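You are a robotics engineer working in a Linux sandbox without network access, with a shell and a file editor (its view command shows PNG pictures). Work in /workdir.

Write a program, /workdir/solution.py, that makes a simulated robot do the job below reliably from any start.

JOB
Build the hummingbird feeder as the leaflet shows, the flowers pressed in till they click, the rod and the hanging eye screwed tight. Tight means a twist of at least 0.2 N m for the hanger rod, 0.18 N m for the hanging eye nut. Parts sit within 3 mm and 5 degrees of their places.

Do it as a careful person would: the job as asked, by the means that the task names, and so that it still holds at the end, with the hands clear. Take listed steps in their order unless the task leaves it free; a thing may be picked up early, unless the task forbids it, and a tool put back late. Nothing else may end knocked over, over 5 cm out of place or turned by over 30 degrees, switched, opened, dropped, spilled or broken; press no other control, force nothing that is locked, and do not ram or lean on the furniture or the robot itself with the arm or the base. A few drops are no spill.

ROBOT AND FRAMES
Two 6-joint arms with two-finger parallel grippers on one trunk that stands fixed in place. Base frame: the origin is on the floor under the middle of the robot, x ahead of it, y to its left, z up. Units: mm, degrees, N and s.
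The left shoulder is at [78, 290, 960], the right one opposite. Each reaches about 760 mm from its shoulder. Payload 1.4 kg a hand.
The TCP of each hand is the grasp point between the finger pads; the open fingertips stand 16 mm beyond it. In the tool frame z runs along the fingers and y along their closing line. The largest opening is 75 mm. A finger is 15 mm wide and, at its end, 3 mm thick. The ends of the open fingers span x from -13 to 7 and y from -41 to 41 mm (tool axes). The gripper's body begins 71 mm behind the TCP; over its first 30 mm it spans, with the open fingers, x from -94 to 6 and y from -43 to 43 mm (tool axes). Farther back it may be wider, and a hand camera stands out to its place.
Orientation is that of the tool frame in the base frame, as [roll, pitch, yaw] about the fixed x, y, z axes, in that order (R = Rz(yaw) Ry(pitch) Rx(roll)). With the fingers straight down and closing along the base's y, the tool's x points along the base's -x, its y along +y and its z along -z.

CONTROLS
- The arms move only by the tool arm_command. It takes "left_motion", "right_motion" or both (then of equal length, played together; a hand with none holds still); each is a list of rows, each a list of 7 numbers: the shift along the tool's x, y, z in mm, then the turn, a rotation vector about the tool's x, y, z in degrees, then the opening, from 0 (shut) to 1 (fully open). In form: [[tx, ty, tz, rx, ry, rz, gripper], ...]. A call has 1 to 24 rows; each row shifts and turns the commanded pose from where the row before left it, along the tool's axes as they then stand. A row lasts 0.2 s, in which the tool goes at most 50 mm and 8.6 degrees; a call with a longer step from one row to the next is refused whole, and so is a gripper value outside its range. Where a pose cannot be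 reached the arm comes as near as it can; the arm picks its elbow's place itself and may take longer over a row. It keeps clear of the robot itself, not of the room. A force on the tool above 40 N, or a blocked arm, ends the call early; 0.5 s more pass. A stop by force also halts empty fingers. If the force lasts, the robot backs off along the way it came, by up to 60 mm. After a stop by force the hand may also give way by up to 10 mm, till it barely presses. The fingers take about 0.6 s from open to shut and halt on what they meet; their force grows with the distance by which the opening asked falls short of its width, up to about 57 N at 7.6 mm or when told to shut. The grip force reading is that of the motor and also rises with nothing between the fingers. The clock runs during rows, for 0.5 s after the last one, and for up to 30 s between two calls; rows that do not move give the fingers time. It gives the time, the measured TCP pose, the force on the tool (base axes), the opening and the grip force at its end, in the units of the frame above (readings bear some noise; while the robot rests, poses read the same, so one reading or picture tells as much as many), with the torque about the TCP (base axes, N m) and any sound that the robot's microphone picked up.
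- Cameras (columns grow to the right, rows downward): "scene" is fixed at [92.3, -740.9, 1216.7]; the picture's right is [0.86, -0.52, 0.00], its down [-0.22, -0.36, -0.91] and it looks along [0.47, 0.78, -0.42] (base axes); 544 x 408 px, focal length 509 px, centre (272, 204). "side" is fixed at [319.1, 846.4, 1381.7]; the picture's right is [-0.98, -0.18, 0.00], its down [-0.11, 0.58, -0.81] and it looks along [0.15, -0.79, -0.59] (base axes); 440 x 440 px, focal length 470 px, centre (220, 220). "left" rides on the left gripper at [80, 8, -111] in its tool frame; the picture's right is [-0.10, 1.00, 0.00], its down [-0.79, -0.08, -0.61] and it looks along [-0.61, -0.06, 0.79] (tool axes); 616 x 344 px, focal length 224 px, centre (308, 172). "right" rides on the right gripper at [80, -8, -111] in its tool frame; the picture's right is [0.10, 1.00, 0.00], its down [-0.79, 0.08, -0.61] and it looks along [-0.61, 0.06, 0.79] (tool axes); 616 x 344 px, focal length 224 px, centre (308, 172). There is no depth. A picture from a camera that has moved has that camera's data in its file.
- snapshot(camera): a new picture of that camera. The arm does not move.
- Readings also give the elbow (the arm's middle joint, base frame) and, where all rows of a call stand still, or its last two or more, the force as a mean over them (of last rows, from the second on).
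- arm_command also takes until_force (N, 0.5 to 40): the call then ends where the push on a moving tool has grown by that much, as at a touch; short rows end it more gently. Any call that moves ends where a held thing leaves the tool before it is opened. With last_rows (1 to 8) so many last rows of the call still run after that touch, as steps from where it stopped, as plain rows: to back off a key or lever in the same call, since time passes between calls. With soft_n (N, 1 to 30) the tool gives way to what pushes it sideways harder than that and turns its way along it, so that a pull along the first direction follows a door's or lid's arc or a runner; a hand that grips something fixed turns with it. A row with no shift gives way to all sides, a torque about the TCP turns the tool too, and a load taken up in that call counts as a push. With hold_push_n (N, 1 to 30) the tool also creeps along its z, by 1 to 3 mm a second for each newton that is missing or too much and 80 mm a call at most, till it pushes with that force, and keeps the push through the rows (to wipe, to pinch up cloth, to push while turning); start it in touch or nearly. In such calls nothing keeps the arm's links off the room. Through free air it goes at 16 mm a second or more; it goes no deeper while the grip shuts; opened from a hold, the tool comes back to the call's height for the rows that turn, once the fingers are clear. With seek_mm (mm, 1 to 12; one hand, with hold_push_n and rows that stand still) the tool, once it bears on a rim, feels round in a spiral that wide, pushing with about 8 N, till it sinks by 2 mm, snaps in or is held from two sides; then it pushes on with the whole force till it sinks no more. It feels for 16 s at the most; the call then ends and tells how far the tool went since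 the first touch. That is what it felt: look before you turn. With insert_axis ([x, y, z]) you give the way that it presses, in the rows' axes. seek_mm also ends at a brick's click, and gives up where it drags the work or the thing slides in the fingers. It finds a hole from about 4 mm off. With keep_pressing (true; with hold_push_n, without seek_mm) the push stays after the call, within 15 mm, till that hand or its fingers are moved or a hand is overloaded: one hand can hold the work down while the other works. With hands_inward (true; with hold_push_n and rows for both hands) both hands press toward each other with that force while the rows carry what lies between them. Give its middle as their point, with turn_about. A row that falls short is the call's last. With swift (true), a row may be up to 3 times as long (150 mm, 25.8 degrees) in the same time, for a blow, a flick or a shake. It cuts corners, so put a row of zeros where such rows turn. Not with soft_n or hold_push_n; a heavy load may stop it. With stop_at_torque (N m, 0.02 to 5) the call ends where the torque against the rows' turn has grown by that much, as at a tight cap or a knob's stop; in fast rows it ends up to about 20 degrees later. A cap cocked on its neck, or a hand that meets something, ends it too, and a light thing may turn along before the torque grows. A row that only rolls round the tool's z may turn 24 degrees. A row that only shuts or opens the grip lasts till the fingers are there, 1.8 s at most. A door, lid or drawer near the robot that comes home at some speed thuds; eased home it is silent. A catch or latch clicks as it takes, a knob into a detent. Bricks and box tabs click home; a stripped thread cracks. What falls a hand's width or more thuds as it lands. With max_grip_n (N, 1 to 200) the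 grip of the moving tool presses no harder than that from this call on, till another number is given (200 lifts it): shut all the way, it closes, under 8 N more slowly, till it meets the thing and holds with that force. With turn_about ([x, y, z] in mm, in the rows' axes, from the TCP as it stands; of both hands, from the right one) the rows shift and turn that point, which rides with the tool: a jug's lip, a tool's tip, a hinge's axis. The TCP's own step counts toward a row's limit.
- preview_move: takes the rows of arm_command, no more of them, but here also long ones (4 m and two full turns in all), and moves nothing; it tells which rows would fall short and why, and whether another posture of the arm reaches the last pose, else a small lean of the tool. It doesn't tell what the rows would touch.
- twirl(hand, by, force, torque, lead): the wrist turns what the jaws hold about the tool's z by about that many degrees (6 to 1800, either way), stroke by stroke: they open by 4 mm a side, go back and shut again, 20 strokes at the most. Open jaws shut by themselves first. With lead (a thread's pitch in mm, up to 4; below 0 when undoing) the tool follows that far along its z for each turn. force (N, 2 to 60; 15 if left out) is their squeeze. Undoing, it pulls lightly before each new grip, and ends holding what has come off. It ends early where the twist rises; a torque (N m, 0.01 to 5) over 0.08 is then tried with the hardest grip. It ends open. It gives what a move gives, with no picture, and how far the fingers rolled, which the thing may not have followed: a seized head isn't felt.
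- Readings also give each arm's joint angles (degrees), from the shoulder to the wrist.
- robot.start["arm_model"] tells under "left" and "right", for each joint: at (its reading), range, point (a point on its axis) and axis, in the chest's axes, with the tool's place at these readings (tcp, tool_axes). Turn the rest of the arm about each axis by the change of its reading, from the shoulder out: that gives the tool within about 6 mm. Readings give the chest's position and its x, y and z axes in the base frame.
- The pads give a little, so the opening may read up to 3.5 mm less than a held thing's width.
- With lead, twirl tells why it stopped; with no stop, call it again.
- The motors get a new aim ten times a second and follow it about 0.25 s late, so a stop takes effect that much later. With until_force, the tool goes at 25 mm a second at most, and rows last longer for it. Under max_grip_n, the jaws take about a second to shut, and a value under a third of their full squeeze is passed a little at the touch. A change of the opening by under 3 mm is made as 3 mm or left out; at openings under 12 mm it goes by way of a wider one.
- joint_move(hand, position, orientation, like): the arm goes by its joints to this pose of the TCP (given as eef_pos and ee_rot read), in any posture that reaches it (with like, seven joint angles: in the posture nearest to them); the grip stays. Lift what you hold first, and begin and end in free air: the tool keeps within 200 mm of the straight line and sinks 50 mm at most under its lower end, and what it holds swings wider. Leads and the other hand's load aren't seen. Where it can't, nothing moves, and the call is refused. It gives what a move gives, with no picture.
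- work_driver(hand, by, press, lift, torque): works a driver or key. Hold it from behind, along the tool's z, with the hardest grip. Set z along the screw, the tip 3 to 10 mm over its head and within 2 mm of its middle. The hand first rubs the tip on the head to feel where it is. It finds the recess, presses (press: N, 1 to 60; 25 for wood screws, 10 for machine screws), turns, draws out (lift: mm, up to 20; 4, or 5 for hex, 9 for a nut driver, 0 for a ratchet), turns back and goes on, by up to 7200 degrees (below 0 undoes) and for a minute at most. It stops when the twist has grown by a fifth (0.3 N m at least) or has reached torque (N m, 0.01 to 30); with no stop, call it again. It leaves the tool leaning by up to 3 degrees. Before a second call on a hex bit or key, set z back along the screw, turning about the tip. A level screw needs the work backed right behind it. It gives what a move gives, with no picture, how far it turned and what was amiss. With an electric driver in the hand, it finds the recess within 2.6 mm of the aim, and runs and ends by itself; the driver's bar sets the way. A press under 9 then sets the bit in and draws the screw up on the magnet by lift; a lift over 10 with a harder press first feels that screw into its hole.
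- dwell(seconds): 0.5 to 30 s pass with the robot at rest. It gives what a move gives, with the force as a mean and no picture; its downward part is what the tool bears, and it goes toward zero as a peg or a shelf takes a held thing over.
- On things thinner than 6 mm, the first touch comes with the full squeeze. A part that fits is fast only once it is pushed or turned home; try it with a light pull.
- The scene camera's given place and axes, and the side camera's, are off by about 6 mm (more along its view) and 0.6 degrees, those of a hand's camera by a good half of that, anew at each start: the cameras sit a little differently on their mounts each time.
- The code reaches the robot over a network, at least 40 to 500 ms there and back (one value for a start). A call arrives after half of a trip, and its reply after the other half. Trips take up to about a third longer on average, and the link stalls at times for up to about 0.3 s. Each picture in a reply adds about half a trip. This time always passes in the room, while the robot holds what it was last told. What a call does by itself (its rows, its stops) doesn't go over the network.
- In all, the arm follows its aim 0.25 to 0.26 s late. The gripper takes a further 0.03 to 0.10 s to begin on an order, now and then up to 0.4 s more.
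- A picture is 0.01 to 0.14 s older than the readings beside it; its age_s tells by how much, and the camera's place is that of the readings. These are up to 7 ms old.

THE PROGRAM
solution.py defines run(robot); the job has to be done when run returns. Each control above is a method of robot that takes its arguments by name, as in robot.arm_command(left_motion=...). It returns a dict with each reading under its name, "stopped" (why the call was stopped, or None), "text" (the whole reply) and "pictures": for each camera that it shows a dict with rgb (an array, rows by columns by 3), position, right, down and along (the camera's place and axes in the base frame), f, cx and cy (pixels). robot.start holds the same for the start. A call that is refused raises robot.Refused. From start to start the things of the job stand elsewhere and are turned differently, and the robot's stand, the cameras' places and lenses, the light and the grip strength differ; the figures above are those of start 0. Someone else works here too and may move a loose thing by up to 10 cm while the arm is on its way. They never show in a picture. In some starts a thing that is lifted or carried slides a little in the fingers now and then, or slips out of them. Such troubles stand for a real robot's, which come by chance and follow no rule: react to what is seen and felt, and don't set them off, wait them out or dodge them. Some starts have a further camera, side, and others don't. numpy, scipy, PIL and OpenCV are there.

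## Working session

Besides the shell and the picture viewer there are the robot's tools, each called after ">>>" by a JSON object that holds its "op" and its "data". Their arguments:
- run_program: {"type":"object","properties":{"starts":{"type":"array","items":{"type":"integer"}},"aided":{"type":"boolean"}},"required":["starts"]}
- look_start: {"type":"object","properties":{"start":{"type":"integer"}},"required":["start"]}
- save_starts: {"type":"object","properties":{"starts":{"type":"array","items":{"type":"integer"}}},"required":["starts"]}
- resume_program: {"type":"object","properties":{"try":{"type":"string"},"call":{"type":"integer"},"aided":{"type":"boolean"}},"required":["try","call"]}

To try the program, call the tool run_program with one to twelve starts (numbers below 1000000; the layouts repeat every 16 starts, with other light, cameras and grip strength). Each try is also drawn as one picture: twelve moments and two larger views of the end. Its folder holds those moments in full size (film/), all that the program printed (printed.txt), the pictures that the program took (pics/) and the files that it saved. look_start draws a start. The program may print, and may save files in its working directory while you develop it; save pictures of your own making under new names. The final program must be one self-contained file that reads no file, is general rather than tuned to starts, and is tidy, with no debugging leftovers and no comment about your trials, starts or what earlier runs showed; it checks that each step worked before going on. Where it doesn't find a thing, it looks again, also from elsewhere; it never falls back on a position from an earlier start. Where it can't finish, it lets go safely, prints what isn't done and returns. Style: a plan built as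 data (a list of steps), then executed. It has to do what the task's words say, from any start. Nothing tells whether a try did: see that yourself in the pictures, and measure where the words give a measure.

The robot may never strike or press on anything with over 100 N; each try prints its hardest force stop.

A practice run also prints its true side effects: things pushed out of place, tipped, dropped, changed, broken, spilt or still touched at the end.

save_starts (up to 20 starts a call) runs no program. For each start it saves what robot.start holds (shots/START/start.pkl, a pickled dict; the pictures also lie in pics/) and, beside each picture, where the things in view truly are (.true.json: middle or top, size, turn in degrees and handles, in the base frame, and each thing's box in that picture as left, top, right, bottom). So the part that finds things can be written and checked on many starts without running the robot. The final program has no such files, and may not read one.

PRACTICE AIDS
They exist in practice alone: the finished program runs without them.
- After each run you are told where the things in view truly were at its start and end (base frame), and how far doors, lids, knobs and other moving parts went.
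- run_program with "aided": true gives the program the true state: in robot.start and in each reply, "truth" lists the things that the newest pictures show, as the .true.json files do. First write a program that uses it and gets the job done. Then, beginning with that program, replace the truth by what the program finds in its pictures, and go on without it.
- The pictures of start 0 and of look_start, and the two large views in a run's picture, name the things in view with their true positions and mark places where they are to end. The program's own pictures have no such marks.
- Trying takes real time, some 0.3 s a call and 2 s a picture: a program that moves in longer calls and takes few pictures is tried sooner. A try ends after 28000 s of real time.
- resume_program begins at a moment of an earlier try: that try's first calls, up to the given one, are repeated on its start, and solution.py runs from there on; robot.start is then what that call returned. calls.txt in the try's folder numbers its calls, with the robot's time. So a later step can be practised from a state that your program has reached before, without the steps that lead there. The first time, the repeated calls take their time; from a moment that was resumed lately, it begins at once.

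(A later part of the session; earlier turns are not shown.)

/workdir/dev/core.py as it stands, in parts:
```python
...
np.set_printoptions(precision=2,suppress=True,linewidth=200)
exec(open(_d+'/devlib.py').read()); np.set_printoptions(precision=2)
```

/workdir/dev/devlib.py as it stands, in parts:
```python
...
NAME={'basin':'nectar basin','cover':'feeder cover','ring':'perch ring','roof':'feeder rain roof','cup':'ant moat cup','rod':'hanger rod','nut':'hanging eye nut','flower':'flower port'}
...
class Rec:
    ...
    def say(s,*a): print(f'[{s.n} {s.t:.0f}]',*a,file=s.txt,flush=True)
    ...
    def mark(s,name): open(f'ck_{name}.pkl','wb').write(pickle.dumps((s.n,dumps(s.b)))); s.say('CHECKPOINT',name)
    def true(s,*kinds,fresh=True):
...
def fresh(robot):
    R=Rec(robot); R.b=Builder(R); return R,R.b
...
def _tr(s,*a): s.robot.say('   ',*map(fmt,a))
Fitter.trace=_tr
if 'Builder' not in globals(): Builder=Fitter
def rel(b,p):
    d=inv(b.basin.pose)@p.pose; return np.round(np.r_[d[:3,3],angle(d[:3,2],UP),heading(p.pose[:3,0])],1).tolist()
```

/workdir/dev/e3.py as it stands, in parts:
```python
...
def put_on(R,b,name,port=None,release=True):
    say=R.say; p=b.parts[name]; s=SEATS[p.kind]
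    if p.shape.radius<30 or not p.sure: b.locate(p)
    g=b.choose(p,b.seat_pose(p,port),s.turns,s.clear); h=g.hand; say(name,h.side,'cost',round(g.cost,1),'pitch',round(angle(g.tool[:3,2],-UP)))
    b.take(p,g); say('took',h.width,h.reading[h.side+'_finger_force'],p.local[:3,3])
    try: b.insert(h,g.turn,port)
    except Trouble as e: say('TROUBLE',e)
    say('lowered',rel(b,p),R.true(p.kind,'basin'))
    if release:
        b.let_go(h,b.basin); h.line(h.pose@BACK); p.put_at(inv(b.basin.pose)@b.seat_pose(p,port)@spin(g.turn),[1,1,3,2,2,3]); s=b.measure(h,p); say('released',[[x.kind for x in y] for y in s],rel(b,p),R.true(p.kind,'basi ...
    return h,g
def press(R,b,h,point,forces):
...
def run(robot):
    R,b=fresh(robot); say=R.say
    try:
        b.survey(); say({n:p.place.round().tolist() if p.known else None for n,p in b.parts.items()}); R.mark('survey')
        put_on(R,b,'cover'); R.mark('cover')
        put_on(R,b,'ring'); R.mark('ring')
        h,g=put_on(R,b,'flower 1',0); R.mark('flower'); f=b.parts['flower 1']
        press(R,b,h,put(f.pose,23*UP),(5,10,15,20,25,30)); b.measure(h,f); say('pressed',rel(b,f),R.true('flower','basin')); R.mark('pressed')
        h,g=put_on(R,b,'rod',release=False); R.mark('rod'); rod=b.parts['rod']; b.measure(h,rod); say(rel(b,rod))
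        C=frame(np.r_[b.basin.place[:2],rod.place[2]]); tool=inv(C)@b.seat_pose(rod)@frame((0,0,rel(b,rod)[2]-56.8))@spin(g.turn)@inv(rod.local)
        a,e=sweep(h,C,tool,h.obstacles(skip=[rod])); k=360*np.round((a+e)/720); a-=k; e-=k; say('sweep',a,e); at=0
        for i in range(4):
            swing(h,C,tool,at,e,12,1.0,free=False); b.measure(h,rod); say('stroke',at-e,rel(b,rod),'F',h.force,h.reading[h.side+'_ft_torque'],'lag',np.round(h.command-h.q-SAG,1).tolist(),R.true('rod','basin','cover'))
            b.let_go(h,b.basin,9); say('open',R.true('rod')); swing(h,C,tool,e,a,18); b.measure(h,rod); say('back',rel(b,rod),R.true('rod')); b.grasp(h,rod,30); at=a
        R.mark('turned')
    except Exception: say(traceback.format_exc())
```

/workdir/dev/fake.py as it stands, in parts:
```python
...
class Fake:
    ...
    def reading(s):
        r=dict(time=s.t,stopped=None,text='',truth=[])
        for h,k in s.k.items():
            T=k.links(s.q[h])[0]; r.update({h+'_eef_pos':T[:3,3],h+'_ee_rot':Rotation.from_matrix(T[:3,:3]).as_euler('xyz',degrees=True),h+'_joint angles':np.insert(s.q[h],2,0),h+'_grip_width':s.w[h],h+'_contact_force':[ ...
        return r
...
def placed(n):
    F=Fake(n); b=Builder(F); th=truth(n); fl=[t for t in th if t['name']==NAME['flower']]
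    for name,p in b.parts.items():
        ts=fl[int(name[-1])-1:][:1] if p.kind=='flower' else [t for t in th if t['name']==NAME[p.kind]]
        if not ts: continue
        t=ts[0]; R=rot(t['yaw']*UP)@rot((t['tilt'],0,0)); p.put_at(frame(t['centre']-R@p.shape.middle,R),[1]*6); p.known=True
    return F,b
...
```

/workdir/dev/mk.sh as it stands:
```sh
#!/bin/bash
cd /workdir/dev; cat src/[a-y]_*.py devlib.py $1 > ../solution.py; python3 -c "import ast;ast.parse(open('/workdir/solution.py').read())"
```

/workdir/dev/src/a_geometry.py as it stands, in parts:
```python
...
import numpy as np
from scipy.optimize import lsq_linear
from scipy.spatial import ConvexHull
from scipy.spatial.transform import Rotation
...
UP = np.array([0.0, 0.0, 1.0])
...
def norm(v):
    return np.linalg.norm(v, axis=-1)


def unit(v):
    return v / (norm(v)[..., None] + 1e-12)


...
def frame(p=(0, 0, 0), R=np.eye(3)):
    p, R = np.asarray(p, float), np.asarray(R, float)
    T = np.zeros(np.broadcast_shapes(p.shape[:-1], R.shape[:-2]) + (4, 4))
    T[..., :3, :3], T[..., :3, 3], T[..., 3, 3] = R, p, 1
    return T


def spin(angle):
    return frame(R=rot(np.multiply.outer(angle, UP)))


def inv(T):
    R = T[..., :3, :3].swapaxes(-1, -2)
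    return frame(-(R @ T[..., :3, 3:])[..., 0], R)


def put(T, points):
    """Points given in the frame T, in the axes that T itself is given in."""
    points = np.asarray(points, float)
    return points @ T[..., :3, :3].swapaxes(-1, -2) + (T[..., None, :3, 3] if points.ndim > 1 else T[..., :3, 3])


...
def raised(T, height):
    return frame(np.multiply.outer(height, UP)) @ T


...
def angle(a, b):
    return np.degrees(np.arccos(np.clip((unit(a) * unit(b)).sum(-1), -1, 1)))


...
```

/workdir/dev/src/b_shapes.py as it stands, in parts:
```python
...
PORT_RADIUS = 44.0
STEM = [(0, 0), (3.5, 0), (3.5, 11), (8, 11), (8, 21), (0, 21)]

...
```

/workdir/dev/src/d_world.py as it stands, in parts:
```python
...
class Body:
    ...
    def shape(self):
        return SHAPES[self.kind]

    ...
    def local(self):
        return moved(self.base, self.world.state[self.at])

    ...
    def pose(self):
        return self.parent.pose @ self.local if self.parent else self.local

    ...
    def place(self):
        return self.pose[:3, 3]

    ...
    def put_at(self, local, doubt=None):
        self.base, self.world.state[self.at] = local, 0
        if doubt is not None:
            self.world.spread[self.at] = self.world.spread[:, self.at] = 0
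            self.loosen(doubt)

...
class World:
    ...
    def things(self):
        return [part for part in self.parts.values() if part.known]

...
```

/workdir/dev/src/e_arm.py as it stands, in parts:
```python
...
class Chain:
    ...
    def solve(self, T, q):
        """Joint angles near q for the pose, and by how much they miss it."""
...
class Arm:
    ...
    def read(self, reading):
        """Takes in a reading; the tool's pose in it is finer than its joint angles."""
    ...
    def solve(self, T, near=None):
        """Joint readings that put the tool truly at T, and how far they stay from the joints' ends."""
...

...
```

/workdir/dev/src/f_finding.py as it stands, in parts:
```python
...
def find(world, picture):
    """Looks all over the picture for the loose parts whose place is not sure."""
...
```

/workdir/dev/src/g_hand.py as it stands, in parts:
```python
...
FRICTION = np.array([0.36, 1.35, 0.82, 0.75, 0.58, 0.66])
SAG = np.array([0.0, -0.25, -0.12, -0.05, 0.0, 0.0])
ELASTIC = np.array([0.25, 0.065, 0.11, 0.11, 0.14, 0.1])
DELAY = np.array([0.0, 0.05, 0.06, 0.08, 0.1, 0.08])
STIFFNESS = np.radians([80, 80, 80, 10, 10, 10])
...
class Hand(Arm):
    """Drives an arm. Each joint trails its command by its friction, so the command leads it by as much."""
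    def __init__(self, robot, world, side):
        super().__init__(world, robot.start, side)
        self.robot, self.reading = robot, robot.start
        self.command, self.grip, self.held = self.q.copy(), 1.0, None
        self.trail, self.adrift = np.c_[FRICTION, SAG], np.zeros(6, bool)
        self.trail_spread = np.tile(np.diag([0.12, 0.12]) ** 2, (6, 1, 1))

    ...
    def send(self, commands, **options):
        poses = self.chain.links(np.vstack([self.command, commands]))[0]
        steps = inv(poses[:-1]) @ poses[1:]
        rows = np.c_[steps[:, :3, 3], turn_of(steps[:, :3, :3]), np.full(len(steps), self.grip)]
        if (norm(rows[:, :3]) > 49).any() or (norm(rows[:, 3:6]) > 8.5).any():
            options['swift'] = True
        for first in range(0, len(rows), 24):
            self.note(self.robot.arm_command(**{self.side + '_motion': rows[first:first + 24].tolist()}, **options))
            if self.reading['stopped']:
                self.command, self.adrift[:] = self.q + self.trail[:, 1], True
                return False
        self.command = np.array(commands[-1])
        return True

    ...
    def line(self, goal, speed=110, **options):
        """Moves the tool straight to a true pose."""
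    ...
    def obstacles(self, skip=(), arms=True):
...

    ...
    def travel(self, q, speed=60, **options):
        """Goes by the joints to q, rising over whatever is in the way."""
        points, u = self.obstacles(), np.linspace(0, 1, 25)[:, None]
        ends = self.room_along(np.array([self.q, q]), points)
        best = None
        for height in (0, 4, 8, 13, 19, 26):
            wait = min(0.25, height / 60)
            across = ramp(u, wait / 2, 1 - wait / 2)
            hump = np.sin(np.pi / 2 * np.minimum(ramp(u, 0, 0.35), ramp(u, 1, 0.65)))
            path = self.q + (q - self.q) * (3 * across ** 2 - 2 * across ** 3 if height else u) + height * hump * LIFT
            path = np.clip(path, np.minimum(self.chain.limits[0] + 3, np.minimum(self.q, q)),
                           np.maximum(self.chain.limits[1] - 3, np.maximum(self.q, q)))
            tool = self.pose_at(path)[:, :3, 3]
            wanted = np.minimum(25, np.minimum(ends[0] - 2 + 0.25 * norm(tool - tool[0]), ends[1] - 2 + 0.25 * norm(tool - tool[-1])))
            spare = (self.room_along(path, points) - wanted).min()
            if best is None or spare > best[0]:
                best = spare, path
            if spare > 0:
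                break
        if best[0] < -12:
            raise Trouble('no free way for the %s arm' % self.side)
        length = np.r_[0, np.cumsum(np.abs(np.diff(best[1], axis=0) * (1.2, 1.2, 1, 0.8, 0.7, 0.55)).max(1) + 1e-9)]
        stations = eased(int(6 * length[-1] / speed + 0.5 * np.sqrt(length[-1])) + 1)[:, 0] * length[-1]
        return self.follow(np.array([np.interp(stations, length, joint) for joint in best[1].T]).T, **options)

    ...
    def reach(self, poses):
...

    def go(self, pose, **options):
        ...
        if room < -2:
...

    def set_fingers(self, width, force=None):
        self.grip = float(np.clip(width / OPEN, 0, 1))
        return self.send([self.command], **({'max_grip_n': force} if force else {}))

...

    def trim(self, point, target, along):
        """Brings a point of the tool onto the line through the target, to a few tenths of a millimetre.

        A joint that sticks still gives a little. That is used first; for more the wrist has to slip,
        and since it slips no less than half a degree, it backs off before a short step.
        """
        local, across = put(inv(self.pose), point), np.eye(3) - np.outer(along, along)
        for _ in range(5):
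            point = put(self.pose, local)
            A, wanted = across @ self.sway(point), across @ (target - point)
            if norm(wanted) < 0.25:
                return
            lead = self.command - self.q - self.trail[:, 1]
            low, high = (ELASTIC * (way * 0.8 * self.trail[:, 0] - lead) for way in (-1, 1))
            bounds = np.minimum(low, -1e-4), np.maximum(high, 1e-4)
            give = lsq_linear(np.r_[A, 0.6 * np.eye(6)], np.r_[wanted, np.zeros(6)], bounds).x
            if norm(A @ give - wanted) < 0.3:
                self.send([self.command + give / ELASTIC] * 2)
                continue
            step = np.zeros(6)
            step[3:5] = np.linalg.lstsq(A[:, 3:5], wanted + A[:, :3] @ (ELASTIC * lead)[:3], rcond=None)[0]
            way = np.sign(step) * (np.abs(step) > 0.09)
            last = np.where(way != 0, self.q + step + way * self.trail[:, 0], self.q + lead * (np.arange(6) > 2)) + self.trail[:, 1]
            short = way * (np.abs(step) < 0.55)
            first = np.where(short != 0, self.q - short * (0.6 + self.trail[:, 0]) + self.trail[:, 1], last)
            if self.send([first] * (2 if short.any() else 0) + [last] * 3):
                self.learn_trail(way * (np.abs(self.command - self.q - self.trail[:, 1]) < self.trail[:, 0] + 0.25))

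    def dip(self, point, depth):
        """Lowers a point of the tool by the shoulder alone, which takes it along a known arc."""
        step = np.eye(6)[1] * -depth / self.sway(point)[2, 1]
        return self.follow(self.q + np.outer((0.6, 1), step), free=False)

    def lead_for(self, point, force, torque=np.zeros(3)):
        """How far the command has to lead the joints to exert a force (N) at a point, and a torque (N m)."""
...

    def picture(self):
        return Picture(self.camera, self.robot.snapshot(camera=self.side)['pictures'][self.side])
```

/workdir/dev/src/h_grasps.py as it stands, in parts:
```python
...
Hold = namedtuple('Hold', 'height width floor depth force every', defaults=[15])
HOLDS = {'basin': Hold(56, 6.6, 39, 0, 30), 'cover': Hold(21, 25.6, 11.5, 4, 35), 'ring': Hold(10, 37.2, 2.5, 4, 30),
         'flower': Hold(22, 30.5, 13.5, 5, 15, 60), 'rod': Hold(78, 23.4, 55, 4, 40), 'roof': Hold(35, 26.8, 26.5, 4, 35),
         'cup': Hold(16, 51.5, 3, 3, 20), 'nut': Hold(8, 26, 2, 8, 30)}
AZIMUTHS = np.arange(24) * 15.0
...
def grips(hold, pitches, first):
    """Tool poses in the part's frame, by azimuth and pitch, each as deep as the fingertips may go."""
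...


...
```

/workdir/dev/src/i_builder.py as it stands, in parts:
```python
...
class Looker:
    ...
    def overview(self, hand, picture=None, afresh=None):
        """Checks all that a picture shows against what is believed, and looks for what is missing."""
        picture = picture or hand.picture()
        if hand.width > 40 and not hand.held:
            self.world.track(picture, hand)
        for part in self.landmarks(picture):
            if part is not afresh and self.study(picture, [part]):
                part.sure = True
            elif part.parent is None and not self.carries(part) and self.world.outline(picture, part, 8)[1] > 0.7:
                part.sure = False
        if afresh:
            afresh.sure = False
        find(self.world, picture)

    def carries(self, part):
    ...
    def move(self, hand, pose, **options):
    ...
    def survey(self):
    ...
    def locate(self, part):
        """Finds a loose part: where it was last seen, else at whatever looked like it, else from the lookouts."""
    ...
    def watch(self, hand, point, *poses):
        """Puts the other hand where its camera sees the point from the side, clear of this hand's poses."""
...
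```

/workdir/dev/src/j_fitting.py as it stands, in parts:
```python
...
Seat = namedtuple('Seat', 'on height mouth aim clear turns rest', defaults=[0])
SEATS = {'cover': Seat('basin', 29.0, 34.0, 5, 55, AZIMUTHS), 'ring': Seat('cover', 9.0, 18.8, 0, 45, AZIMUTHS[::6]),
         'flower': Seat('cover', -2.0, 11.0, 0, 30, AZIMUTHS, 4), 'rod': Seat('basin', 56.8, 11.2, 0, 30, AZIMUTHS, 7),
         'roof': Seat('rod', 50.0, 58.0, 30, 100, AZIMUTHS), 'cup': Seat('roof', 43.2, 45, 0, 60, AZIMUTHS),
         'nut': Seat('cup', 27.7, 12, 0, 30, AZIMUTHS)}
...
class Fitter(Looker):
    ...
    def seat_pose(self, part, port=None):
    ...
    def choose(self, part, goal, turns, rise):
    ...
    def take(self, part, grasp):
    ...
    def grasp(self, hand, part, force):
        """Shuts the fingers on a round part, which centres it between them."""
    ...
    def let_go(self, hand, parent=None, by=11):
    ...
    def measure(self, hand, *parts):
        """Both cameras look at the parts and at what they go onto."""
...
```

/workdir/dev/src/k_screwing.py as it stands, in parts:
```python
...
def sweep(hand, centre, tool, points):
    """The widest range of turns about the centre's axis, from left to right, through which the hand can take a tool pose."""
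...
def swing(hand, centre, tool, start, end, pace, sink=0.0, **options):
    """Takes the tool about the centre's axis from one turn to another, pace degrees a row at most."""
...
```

View /tmp/c.png

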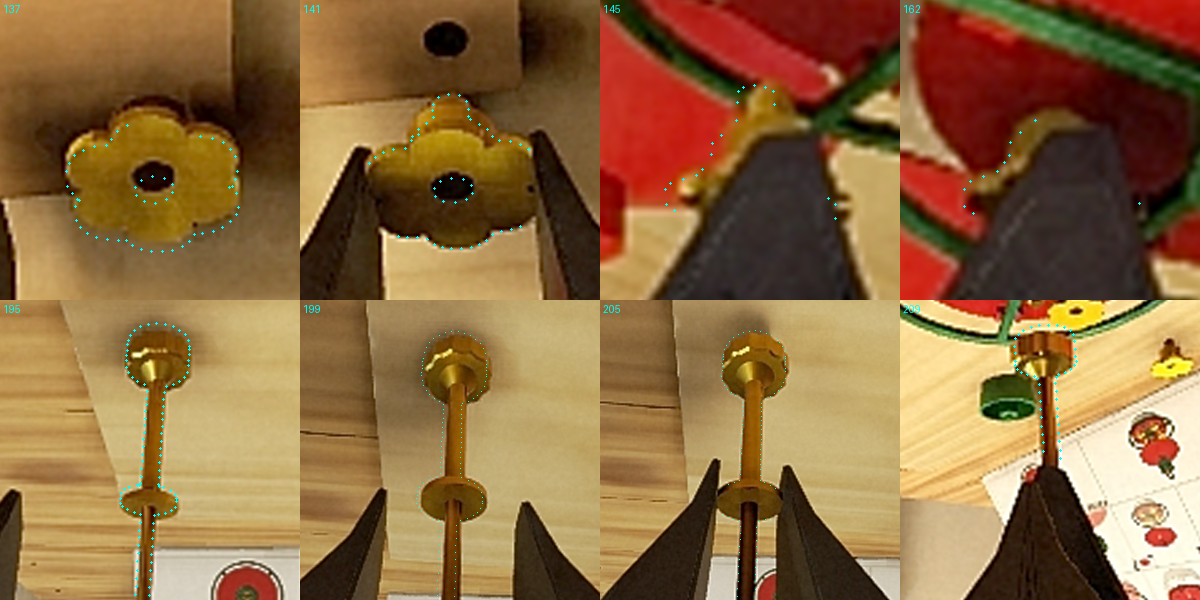

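```bash
cd /workdir/dev; python3 - <<'E'
import re
def sub(f,a,b):
    s=open(f).read(); assert a in s,(f,a); open(f,'w').write(s.replace(a,b))
sub('src/b_shapes.py',"STEM = [(0, 0), (3.5, 0), (3.5, 11), (8, 11), (8, 21), (0, 21)]","STEM = [(0, 0), (3.6, 0), (3.6, 7.5), (7.2, 7.5), (7.2, 21), (0, 21)]")
sub('src/h_grasps.py',"'rod': Hold(78, 23.4, 55, 4, 40)","'rod': Hold(106, 5.6, 84, 0, 40)")
s=open('src/g_hand.py').read()
i=s.index("    def trim("); j=s.index("    def dip(")
s=s[:i]+'''    def approach(self, goal, point):
        """Goes to a pose close by so that a point of the tool arrives within tenths of a millimetre.

        The joints stick and slip, but alike each time. So they all back off upward and come again,
        with the command corrected by what they missed before.
        """
        q, sway = self.solve(goal)[0], self.sway(point)
        way, along = np.where(sway[2] > 0.5, -1.0, 1.0), unit(sway[:, 1])
        for _ in range(3):
            end = q + way * self.trail[:, 0] + self.trail[:, 1] + self.bias
            back = end - way * (0.45 + 2.5 * self.trail[:, 0])
            self.send([back] * 2 + [end + 0.35 * (back - end)] + [end] * 3)
            self.bias = self.bias + 0.8 * (q - self.q)
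            self.trace('approach', np.cross(along, np.cross(sway @ (q - self.q), along)), (sway @ (q - self.q))[2], 10 * (q - self.q))
            if norm(np.cross(sway @ (q - self.q), along)) < 0.35:
                return

    def trace(self, *what):
        pass

'''+s[j:]
s=s.replace("self.trail, self.adrift = np.c_[FRICTION, SAG], np.zeros(6, bool)","self.trail, self.adrift, self.bias = np.c_[FRICTION, SAG], np.zeros(6, bool), np.zeros(6)")
s=s.replace("ELASTIC = np.array([0.25, 0.065, 0.11, 0.11, 0.14, 0.1])\n","")
s=s.replace("""            if self.reading['stopped']:
""","""            if self.reading['stopped'] or 'hold_push_n' in options:
""")
s=s.replace("""        points, u = self.obstacles(), np.linspace(0, 1, 25)[:, None]
""","""        points, u, self.bias = self.obstacles(), np.linspace(0, 1, 25)[:, None], np.zeros(6)
""")
s=s.replace('''    def picture(self):''','''    def press(self, point, force, rows=4):
        """Pushes a point of the tool straight down with a force, from where it stands."""
        return self.send([self.q + self.trail[:, 1] + self.lead_for(point, -force * UP)] * rows)

    def seek(self, width, force):
        """Lets the robot feel round for a hole below what the hand holds."""
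        self.send([self.command], hold_push_n=force, seek_mm=width, insert_axis=(-self.pose[2, :3]).tolist())

    def picture(self):''')
open('src/g_hand.py','w').write(s)
sub('src/a_geometry.py',"from scipy.optimize import lsq_linear\n","")
sub('src/i_builder.py',"""        if afresh:
            afresh.sure = False
        find(self.world, picture)
""","""        flowers = sorted((part for part in self.world.things() if part.kind == 'flower'),
                         key=lambda part: (part.parent is None, part is not afresh, not part.sure))
        for i, flower in enumerate(flowers):
            if flower.parent is None and any(twin.known and norm(twin.place - flower.place) < 20 for twin in flowers[:i]):
                flower.known = flower.sure = False
        if afresh:
            afresh.sure = False
        find(self.world, picture)
""")
sub('src/j_fitting.py',"""'flower': Seat('cover', -2.0, 11.0, 0, 30, AZIMUTHS, 4), 'rod': Seat('basin', 56.8, 11.2, 0, 30, AZIMUTHS, 7),
         'roof': Seat('rod', 50.0, 58.0, 30, 100, AZIMUTHS),""","""'flower': Seat('cover', 2.0, 7.0, 0, 30, AZIMUTHS, 1), 'rod': Seat('basin', 56.8, 11.2, 0, 30, AZIMUTHS, 7),
         'roof': Seat('rod', 57.0, 59.0, 22.5, 100, AZIMUTHS),""")
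sub('src/j_fitting.py',"Seat('roof', 43.2, 45, 0, 60, AZIMUTHS)","Seat('roof', 43.2, 38.3, 0, 60, AZIMUTHS)")
sub('devlib.py',"Fitter.trace=_tr","Fitter.trace=Hand.trace=_tr")
E
cat > e4.py <<'E'
import traceback
START=int(os.getcwd().split('start')[-1].split('_')[0]) if 'start' in os.getcwd() else 0
class Job:
    def __init__(s,b,h,turn,port=None): s.b,s.h,s.p,s.turn,s.port=b,h,h.held,turn,port; s.seat=SEATS[s.p.kind]
    def goal(s,z): return s.b.seat_pose(s.p,s.port)@frame(z*UP)@spin(s.turn)
    def tool(s,z): return s.goal(z)@inv(s.p.local)
    def height(s): return put(inv(s.goal(0)),s.point())[2]-s.seat.aim
    def point(s): return put(s.p.pose,s.seat.aim*UP)
    def aim(s,mouth,offset):
        h=s.h
        for k in range(4):
            seen=s.b.measure(h,s.p); target=put(s.goal(mouth),s.seat.aim*UP)+offset; along=unit(h.sway(s.point())[:,1]); e=np.cross(along,np.cross(target-s.point(),along))
            s.b.trace('aim',s.height()-mouth,e,'tilt',angle(s.p.pose[:3,2],UP),[''.join(x.kind[:2] for x in y) for y in seen])
            if k==3 or k and norm(e)<0.45: break
            h.approach(frame(offset+along*4/along[2])@s.tool(mouth),s.point())
    def start(s,offset=np.zeros(3)):
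        b,h,seat=s.b,s.h,s.seat
        b.watch(h,put(s.goal(seat.mouth),seat.aim*UP),s.tool(seat.clear),s.tool(0)); b.move(h,s.tool(seat.clear)); b.measure(h,s.p)
        h.line(s.tool(seat.mouth+9),speed=60); s.aim(seat.mouth,offset); h.dip(s.point(),s.height()-seat.mouth+6); b.trace('dipped',s.height()-seat.mouth,h.force,b.robot.true(s.p.kind))
    def seek(s,w=3,f=6):
        s.h.seek(w,f); s.b.trace('sought',s.height()-s.seat.mouth,s.h.force,s.h.reading['text'].split('\n')[:2],s.b.robot.true(s.p.kind,'basin'))
    def lower(s):
        before=np.inf; seat=s.seat
        while seat.rest+.8<s.height()<before-2.5:
            before=s.height(); s.h.line(s.tool(max(before-11,seat.rest-3)),speed=40,free=False); s.b.trace('lower',s.height(),s.h.force)
    def release(s):
        b,h,p=s.b,s.h,s.p; R=b.robot; R.say('lowered',rel(b,p),R.true(p.kind,'basin'))
        b.let_go(h,b.basin); h.line(raised(h.pose@frame((0,0,-30)),20)); p.put_at(inv(b.basin.pose)@s.goal(0),[1,1,4,2,2,3]); seen=b.measure(h,p); R.say('released',[''.join(x.kind[:2] for x in y) for y in seen],rel(b,p),R.true(p.kind,'basin'))
def fetch(R,b,name,port=None):
    p=b.parts[name]; s=SEATS[p.kind]
    if p.shape.radius<30 or not p.sure: b.locate(p)
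    g=b.choose(p,b.seat_pose(p,port),s.turns,s.clear); h=g.hand; R.say(name,h.side,'cost',round(g.cost,1),'pitch',round(angle(g.tool[:3,2],-UP)))
    b.take(p,g); R.say('took',h.width,h.reading[h.side+'_finger_force'],p.local[:3,3]); return Job(b,h,g.turn,port)
def lag(h): return 'lag',np.round(h.command-h.q-h.trail[:,1],1).tolist(),'F',h.force,'T',h.reading[h.side+'_ft_torque']
def span(b,h,C,tool,p):
    a,e=sweep(h,C,tool,h.obstacles(skip=[p])); k=360*np.round((a+e)/720); return a-k,e-k
def axis_frame(b,p): return frame(np.r_[b.basin.place[:2],p.place[2]])
def run(robot):
    R,b=fresh(robot); say=R.say
    try:
        b.survey(); R.mark('survey')
        j=fetch(R,b,'cover'); j.start()
        if j.height()>j.seat.mouth-2: j.seek()
        j.lower()
        if j.height()>3: j.seek(); j.lower()
        j.release(); R.mark('cover')
        try:
            b.locate(b.parts['flower 1']); f=b.parts['flower 1']; port=min(range(4),key=lambda k:min(norm(b.seat_pose(f,k)[:3,3]-h.chain.points[0]) for h in b.hands))
            j=fetch(R,b,'flower 1',port); j.start(np.array([0,2.0,0])*(START%2)); h=j.h
            if j.height()>j.seat.mouth-2: j.seek()
            j.lower(); h.set_fingers(0,45); say('grip',h.width)
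            for F in (12,22,30,36):
                h.press(j.point(),F); say('press',F,round(j.height(),1),*lag(h),h.reading.get('heard'))
                if h.reading.get('heard'): break
            h.press(j.point(),0); j.release(); R.mark('flower')
        except Trouble as e: say('TROUBLE',e)
        j=fetch(R,b,'rod'); h=j.h; rod=j.p; j.start(); R.mark('rod')
        if START%2: j.seek()
        C=axis_frame(b,rod); tool=inv(C)@j.tool(j.height()); a,e=span(b,h,C,tool,rod); say('sweep',a,e); at=0; total=0
        for i in range(12):
            z0=rod.place[2]
            while at>e+1:
                to=max(e,at-130); swing(h,C,tool,at,to,10,0,free=False); total+=at-to; at=to; say('turned',total,round(j.height(),1),*lag(h),R.true('rod','basin','cover'))
            b.let_go(h,b.basin,16); seen=b.measure(h,rod); say('open',rel(b,rod),[''.join(x.kind[:2] for x in y) for y in seen],R.true('rod','basin'))
            t=[t for t in R.truth if t['name']==NAME['rod']]
            if t and t[0]['tilt']>20: return
            if i==0:
                opts=[]
                for pitch in (15,22,30,38,45):
                    tl=grips(HOLDS['rod'],np.array([pitch]),0)[0,0]; x,y=span(b,h,axis_frame(b,rod),tl,rod); opts.append((x-y-pitch,pitch,x,y,tl))
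                say([o[1:4] for o in opts]); _,_,a,e,tool=max(opts,key=lambda o:o[0]); C=axis_frame(b,rod)
                h.grip=.5; h.line(raised(h.pose,60)); h.go(raised(C@spin(a)@tool,60)); b.measure(h,rod); h.line(axis_frame(b,rod)@spin(a)@tool,speed=60)
            else: swing(h,axis_frame(b,rod),tool,e,a,20)
            b.measure(h,rod); C=axis_frame(b,rod); say('back',rel(b,rod),(inv(h.pose)@C@spin(a)@tool)[:3,3]); b.grasp(h,rod,30); at=a; R.mark(f'stroke{i}')
            C=raised(C,-1.5)
            if t and i>1 and t[0]['centre'][2]==zs[-2]: break
            zs=([] if i==0 else zs)+[t[0]['centre'][2] if t else i]
        b.let_go(h,b.basin,30); h.line(raised(h.pose,60)); rod.put_at(frame((0,0,56.8)),[.3,.3,3,.3,.3,0]); b.measure(h,rod); say('rod',rel(b,rod)); R.mark('turned')
        for name in ('roof','cup'):
            j=fetch(R,b,name); j.start()
            if j.height()>j.seat.mouth-2: j.seek()
            j.lower()
            if j.height()>6: j.seek(); j.lower()
            j.release(); R.mark(name)
    except Exception: say(traceback.format_exc())
E
python3 fake.py e4.py 3 4 0 1 2 5 6 2>&1 | tail -40; python3 - <<'E'
from fake import *
for n in range(16):
    F,b=placed(n); print(n,b.basin.place[:2].round(),[round(norm((b.basin.place-h.chain.points[0])[:2])) for h in b.hands],'nut',b.parts['nut'].place[:2].round(), 'rod',b.parts['rod'].place[:2].round())
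E
```

```text
[94 113] Traceback (most recent call last):
  File "<string>", line 72, in run
  File "/workdir/dev/src/g_hand.py", line 92, in line
    raise Trouble('the %s arm does not reach' % self.side)
core.Trouble: the left arm does not reach


0 [1.5, 1.8, -0.5] tilt 0.0 ['cobaro', 'cobaro']
[84 102]     approach [-0.0, -0.0, 0.0] 0.1 [0.0, 0.1, -0.5, 0.5, 0.1, 0.0]
[86 102]     aim 3.9 [0.0, 0.0, -0.0] tilt 0.0 ['cobaro', 'cobaro']
[88 104]     dipped -5.9 [0, 0, 0] 
[88 104] CHECKPOINT rod
[88 104] sweep 30.0 -30.0
[90 107] turned 30.0 4.4 lag [0.3, 1.4, -1.0, 0.8, 0.6, 0.7] F [0 0 0] T [0, 0, 0] 
[94 108] open [0.6, 0.3, 61.2, 0.1, -81.0] ['cobaro', 'cobaro'] 
[94 108] [(15, np.float64(-180.0), np.float64(-180.0)), (22, np.float64(-180.0), np.float64(-180.0)), (30, np.float64(-180.0), np.float64(-180.0)), (38, np.float64(-180.0), np.float64(-180.0)), (45, np.float64(60.0), np.float64(37.5))]
[94 108] Traceback (most recent call last):
  File "<string>", line 72, in run
  File "/workdir/dev/src/g_hand.py", line 92, in line
    raise Trouble('the %s arm does not reach' % self.side)
core.Trouble: the right arm does not reach


5 ok 409s
im 7.5 [1.8, 1.5, -0.5] tilt 0.2 ['cobaro', 'cobaro']
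[85 105]     approach [0.1, 0.0, -0.0] 0.2 [0.0, -0.0, -0.3, 0.1, 0.2, 0.2]
[87 105]     aim 3.8 [0.1, 0.0, -0.0] tilt 0.0 ['cobaro', 'cobaro']
[89 107]     dipped -6.0 [0, 0, 0] 
[89 107] CHECKPOINT rod
[89 107] sweep 37.5 -30.0
[91 109] turned 30.0 4.4 lag [0.4, 1.4, -0.9, 0.8, 0.6, 0.7] F [0 0 0] T [0, 0, 0] 
[95 110] open [0.1, 0.6, 61.2, 0.1, -87.0] ['cobaro', 'cobaro'] 
[95 110] [(15, np.float64(-180.0), np.float64(-180.0)), (22, np.float64(-180.0), np.float64(-180.0)), (30, np.float64(-180.0), np.float64(-180.0)), (38, np.float64(52.5), np.float64(22.5)), (45, np.float64(75.0), np.float64(0.0))]
[95 110] Traceback (most recent call last):
  File "<string>", line 72, in run
  File "/workdir/dev/src/g_hand.py", line 92, in line
    raise Trouble('the %s arm does not reach' % self.side)
core.Trouble: the right arm does not reach


0 [568.  35.] [573, 608] nut [ 374. -321.] rod [ 523. -319.]
1 [437. 224.] [384, 645] nut [ 552. -204.] rod [ 465. -166.]
2 [476. 197.] [429, 648] nut [ 401. -233.] rod [ 517. -209.]
3 [475.  63.] [478, 551] nut [ 359. -412.] rod [ 508. -370.]
4 [478. 170.] [438, 629] nut [ 522. -284.] rod [ 508. -220.]
5 [428. 220.] [376, 637] nut [ 548. -186.] rod [ 458. -170.]
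6 [555.  68.] [547, 617] nut [422. -89.] rod [ 515. -310.]
7 [478.  73.] [476, 560] nut [ 392. -377.] rod [ 517. -316.]
8 [478. 170.] [438, 629] nut [ 432. -276.] rod [ 508. -220.]
9 [486.  74.] [482, 567] nut [ 581. -356.] rod [ 516. -316.]
10 [479. 215.] [427, 664] nut [ 569. -238.] rod [ 511. -175.]
11 [491. 180.] [447, 645] nut [ 399. -241.] rod [ 511. -244.]
12 [474. 179.] [431, 633] nut [487.  66.] rod [ 496. -211.]
13 [499.  85.] [489, 584] nut [ 453. -327.] rod [ 496. -356.]
14 [468. -18.] [517, 496] nut [ 450. -432.] rod [ 508. -370.]
15 [518. 234.] [463, 704] nut [371. -88.] rod [ 518. -183.]
```

```bash
cd /workdir/dev; python3 - <<'E'
s=open('e4.py').read()
i=s.index("                opts=[]"); j=s.index("            else: swing(h,axis_frame")
s=s[:i]+'''                opts=[]; h.grip=.5; h.line(raised(h.pose@frame((0,0,-40)),30)); C=axis_frame(b,rod)
                for k in b.hands:
                    for pitch in (15,22,30,38,45):
                        tl=grips(HOLDS['rod'],np.array([pitch]),0)[0,0]; x,y=sweep(k,C,tl,k.obstacles(skip=[rod],arms=False)); opts.append((x-y-pitch,pitch,x,y,tl,k))
                _,pitch,a,e,tool,h=max(opts,key=lambda o:o[0]); a=min(a,e+260); say('turner',h.side,pitch,a,e); h.grip=.4
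                b.watch(h,rod.place,*[C@spin(x)@tool for x in np.linspace(a,e,5)]); b.move(h,C@spin(a)@tool@frame((0,0,-45))); b.measure(h,rod); h.line(axis_frame(b,rod)@spin(a)@tool,speed=60)
'''+s[j:]
s=s.replace("h.line(raised(h.pose,60)); rod.put_at","h.line(h.pose@frame((0,0,-45))); rod.put_at")
open('e4.py','w').write(s)
E
python3 fake.py e4.py 3 4 0 1 5 6 7 14 2>&1 | tail -40; python3 fake.py e4.py 03 | grep -v approach | tail -30 | cut -c1-150
```

```text
 lowered [-51.7, -69.7, -182.8, 3.7, 90.9] 
[67 77] released ['cobafl', 'cobafl'] [-31.1, -31.1, 31.0, 0.0, 91.0] 
[67 77] CHECKPOINT flower
[68 81] rod right cost 1.6 pitch 30
[76 90] took 4.6 0 [51.48 -0.02 91.83]
[83 99]     aim 8.5 [1.9, 1.7, -0.7] tilt 0.1 ['cobaro', 'cobaro']
[84 102]     approach [-0.0, 0.1, -0.0] 0.1 [0.0, 0.0, -0.2, 0.0, -0.1, 0.1]
[86 102]     aim 3.9 [0.0, 0.1, -0.0] tilt 0.0 ['cobaro', 'cobaro']
[88 104]     dipped -6.0 [0, 0, 0] 
[88 104] CHECKPOINT rod
[88 104] sweep 37.5 -45.0
[90 107] turned 45.0 4.4 lag [0.4, 1.4, -1.0, 0.8, 0.6, 0.7] F [0 0 0] T [0, 0, 0] 
[94 108] open [0.6, -0.5, 61.2, 0.2, -89.0] ['cobaro', 'cobaro'] 
[94 108] Traceback (most recent call last):
  File "<string>", line 68, in run
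  File "/workdir/dev/src/g_hand.py", line 92, in line
    raise Trouble('the %s arm does not reach' % self.side)
core.Trouble: the right arm does not reach


d [-132.2, -113.6, -169.4, 29.2, 77.4] 
[68 81] released ['cobafl', 'cobafl'] [22.0, -38.1, 31.0, 0.0, 81.0] 
[68 81] CHECKPOINT flower
[69 84] rod right cost 0.7 pitch 15
[77 94] took 4.6 0 [ 25.89  -0.   102.45]
[84 103]     aim 9.0 [2.1, 1.3, -0.7] tilt 0.0 ['cobaro', 'cobaro']
[85 105]     approach [0.1, 0.0, -0.0] -0.1 [-0.1, 0.1, 0.0, -0.3, 0.0, 0.2]
[87 105]     aim 4.1 [0.2, 0.1, -0.1] tilt 0.0 ['cobaro', 'cobaro']
[89 107]     dipped -5.9 [0, 0, 0] 
[89 107] CHECKPOINT rod
[89 107] sweep 52.5 -67.5
[91 111] turned 67.5 5.0 lag [0.4, 1.3, -0.8, 0.7, 0.6, 0.7] F [0 0 0] T [0, 0, 0] 
[95 112] open [0.1, -0.7, 61.8, 0.1, -106.5] ['cobaro', 'cobaro'] 
[95 112] Traceback (most recent call last):
  File "<string>", line 68, in run
  File "/workdir/dev/src/g_hand.py", line 92, in line
    raise Trouble('the %s arm does not reach' % self.side)
core.Trouble: the right arm does not reach


[53 65]     aim 4.0 [0.2, -0.2, -0.1] tilt 0.1 ['cobafl', 'cobafl']
[55 67]     dipped -5.9 [0, 0, 0] 
[56 68] grip 29.5
[57 70] press 12 -29.3 lag [-0.0, 1.4, 0.7, -0.8, 0.6, 0.0] F [0 0 0] T [0, 0, 0] None
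[58 71] press 22 -86.4 lag [-0.0, 1.4, 0.7, -0.8, 0.6, 0.3] F [0 0 0] T [0, 0, 0] None
[59 73] press 30 -154.2 lag [-0.0, 1.3, 0.7, -0.8, 0.6, 0.8] F [0 0 0] T [0, 0, 0] None
[60 74] press 36 -224.6 lag [-0.0, 1.3, 0.7, -0.8, 0.6, 0.8] F [0 0 0] T [0, 0, 0] None
[62 76] lowered [64.4, -127.0, -193.6, 29.7, -34.8] 
[67 79] released ['cobafl', 'cobafl'] [38.1, -22.0, 31.0, 0.0, -33.0] 
[67 79] CHECKPOINT flower
[68 83] rod right cost 1.6 pitch 30
[76 92] took 4.6 0 [51.54  0.02 91.82]
[83 102]     aim 8.5 [1.8, 1.7, -0.6] tilt 0.1 ['cobaro', 'cobaro']
[86 104]     aim 3.8 [0.1, 0.1, -0.0] tilt 0.0 ['cobaro', 'cobaro']
[88 106]     dipped -6.1 [0, 0, 0] 
[88 106] CHECKPOINT rod
[88 106] sweep 45.0 -37.5
[90 109] turned 37.5 4.4 lag [0.4, 1.3, -0.9, 0.7, 0.6, 0.6] F [0 0 0] T [0, 0, 0] 
[94 110] open [0.4, 0.5, 61.2, 0.1, -70.5] ['cobaro', 'cobaro'] 
[95 114] turner left 15 52.5 -112.5
[96 117] Traceback (most recent call last):
  File "<string>", line 73, in run
  File "/workdir/dev/src/i_builder.py", line 76, in move
    return hand.go(pose, **options)
           ~~~~~~~^^^^^^^^^^^^^^^^^
  File "/workdir/dev/src/g_hand.py", line 171, in go
    raise Trouble('the %s arm does not reach' % self.side)
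core.Trouble: the left arm does not reach
```

```bash
cd /workdir/dev; python3 - <<'E'
def sub(f,a,b):
    s=open(f).read(); assert a in s,(f,a); open(f,'w').write(s.replace(a,b))
sub('src/g_hand.py','''    def press(self, point, force, rows=4):
        """Pushes a point of the tool straight down with a force, from where it stands."""
        return self.send([self.q + self.trail[:, 1] + self.lead_for(point, -force * UP)] * rows)
''','''    def press(self, q, point, force, rows=4):
        """Pushes a point of the tool, which touches something at the joint angles q, straight down."""
        return self.send([q + self.trail[:, 1] + self.lead_for(point, -force * UP)] * rows)
''')
sub('src/g_hand.py','''    def set_fingers(''','''    def outside(self, pose, distance=45):
        """A pose that the arm reaches, from which the open fingers slide straight to this one."""
        slants = np.radians([0, 25, -25, 50, -50, 75, -75])
        poses = pose @ frame(distance * np.c_[np.sin(slants), 0 * slants, -np.cos(slants)])
        room = np.where(poses[:, 2, 3] > pose[2, 3] - 1, self.reach(poses)[1], -200)
        return poses[np.minimum(room, 3).argmax()]

    def set_fingers(''')
s=open('e4.py').read()
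s=s.replace("h.line(raised(h.pose@frame((0,0,-30)),20))","h.line(h.outside(h.pose))").replace("h.line(raised(h.pose@frame((0,0,-40)),30))","h.line(h.outside(h.pose))")
s=s.replace("C@spin(a)@tool@frame((0,0,-45))","h.outside(C@spin(a)@tool)").replace("h.line(h.pose@frame((0,0,-45)))","h.line(h.outside(h.pose))")
s=s.replace("say('grip',h.width)","say('grip',h.width); q0=h.q.copy()").replace("h.press(j.point()","h.press(q0,j.point()")
open('e4.py','w').write(s)
E
python3 fake.py e4.py 3 4 0 1 5 6 7 14 2>&1 | tail -40|cut -c1-150
```

```text
[281 386] Traceback (most recent call last):
  File "<string>", line 81, in run
  File "<string>", line 18, in start
  File "/workdir/dev/src/i_builder.py", line 76, in move
    return hand.go(pose, **options)
           ~~~~~~~^^^^^^^^^^^^^^^^^
  File "/workdir/dev/src/g_hand.py", line 172, in go
    return self.travel(q, **options)
           ~~~~~~~~~~~^^^^^^^^^^^^^^
  File "/workdir/dev/src/g_hand.py", line 152, in travel
    raise Trouble('no free way for the %s arm' % self.side)
core.Trouble: no free way for the left arm


0 ok 322s
1 ok 411s
5 ok 407s
6 ok 345s
 [15.99 -0.   41.07]
[254 319]     aim 11.0 [-1.1, 0.5, 0.0] tilt 0.3 ['corobaro', 'corobaro']
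[255 322]     approach [-0.5, 0.3, 0.0] -0.9 [-0.0, -0.0, 1.6, -0.2, 0.1, -0.5]
[256 324]     approach [-0.1, 0.1, 0.0] -0.2 [-0.0, -0.0, 0.3, -0.0, 0.0, -0.1]
[258 324]     aim 4.2 [-0.0, 0.0, 0.0] tilt 0.0 ['corobaro', 'corobaro']
[260 326]     dipped -6.0 [0, 0, 0] 
[261 328]     lower 42.9 [0, 0, 0]
[262 329]     lower 32.8 [0, 0, 0]
[263 331]     lower 22.6 [0, 0, 0]
[264 333]     lower 12.5 [0, 0, 0]
[265 334]     lower 2.4 [0, 0, 0]
[266 336]     lower -2.1 [0, 0, 0]
[267 336] lowered [0.5, 0.7, 111.7, 0.1, 121.0] 
[272 339] released ['corobaro', 'corobaro'] [0.0, 0.0, 113.8, 0.0, 121.0] 
[272 339] CHECKPOINT roof
[273 342] Traceback (most recent call last):
  File "<string>", line 81, in run
  File "<string>", line 32, in fetch
AttributeError: 'NoneType' object has no attribute 'hand'


14 ok 350s
```

```bash
cd /workdir/dev; ./mk.sh e4.py
```

```text
(no output)
```

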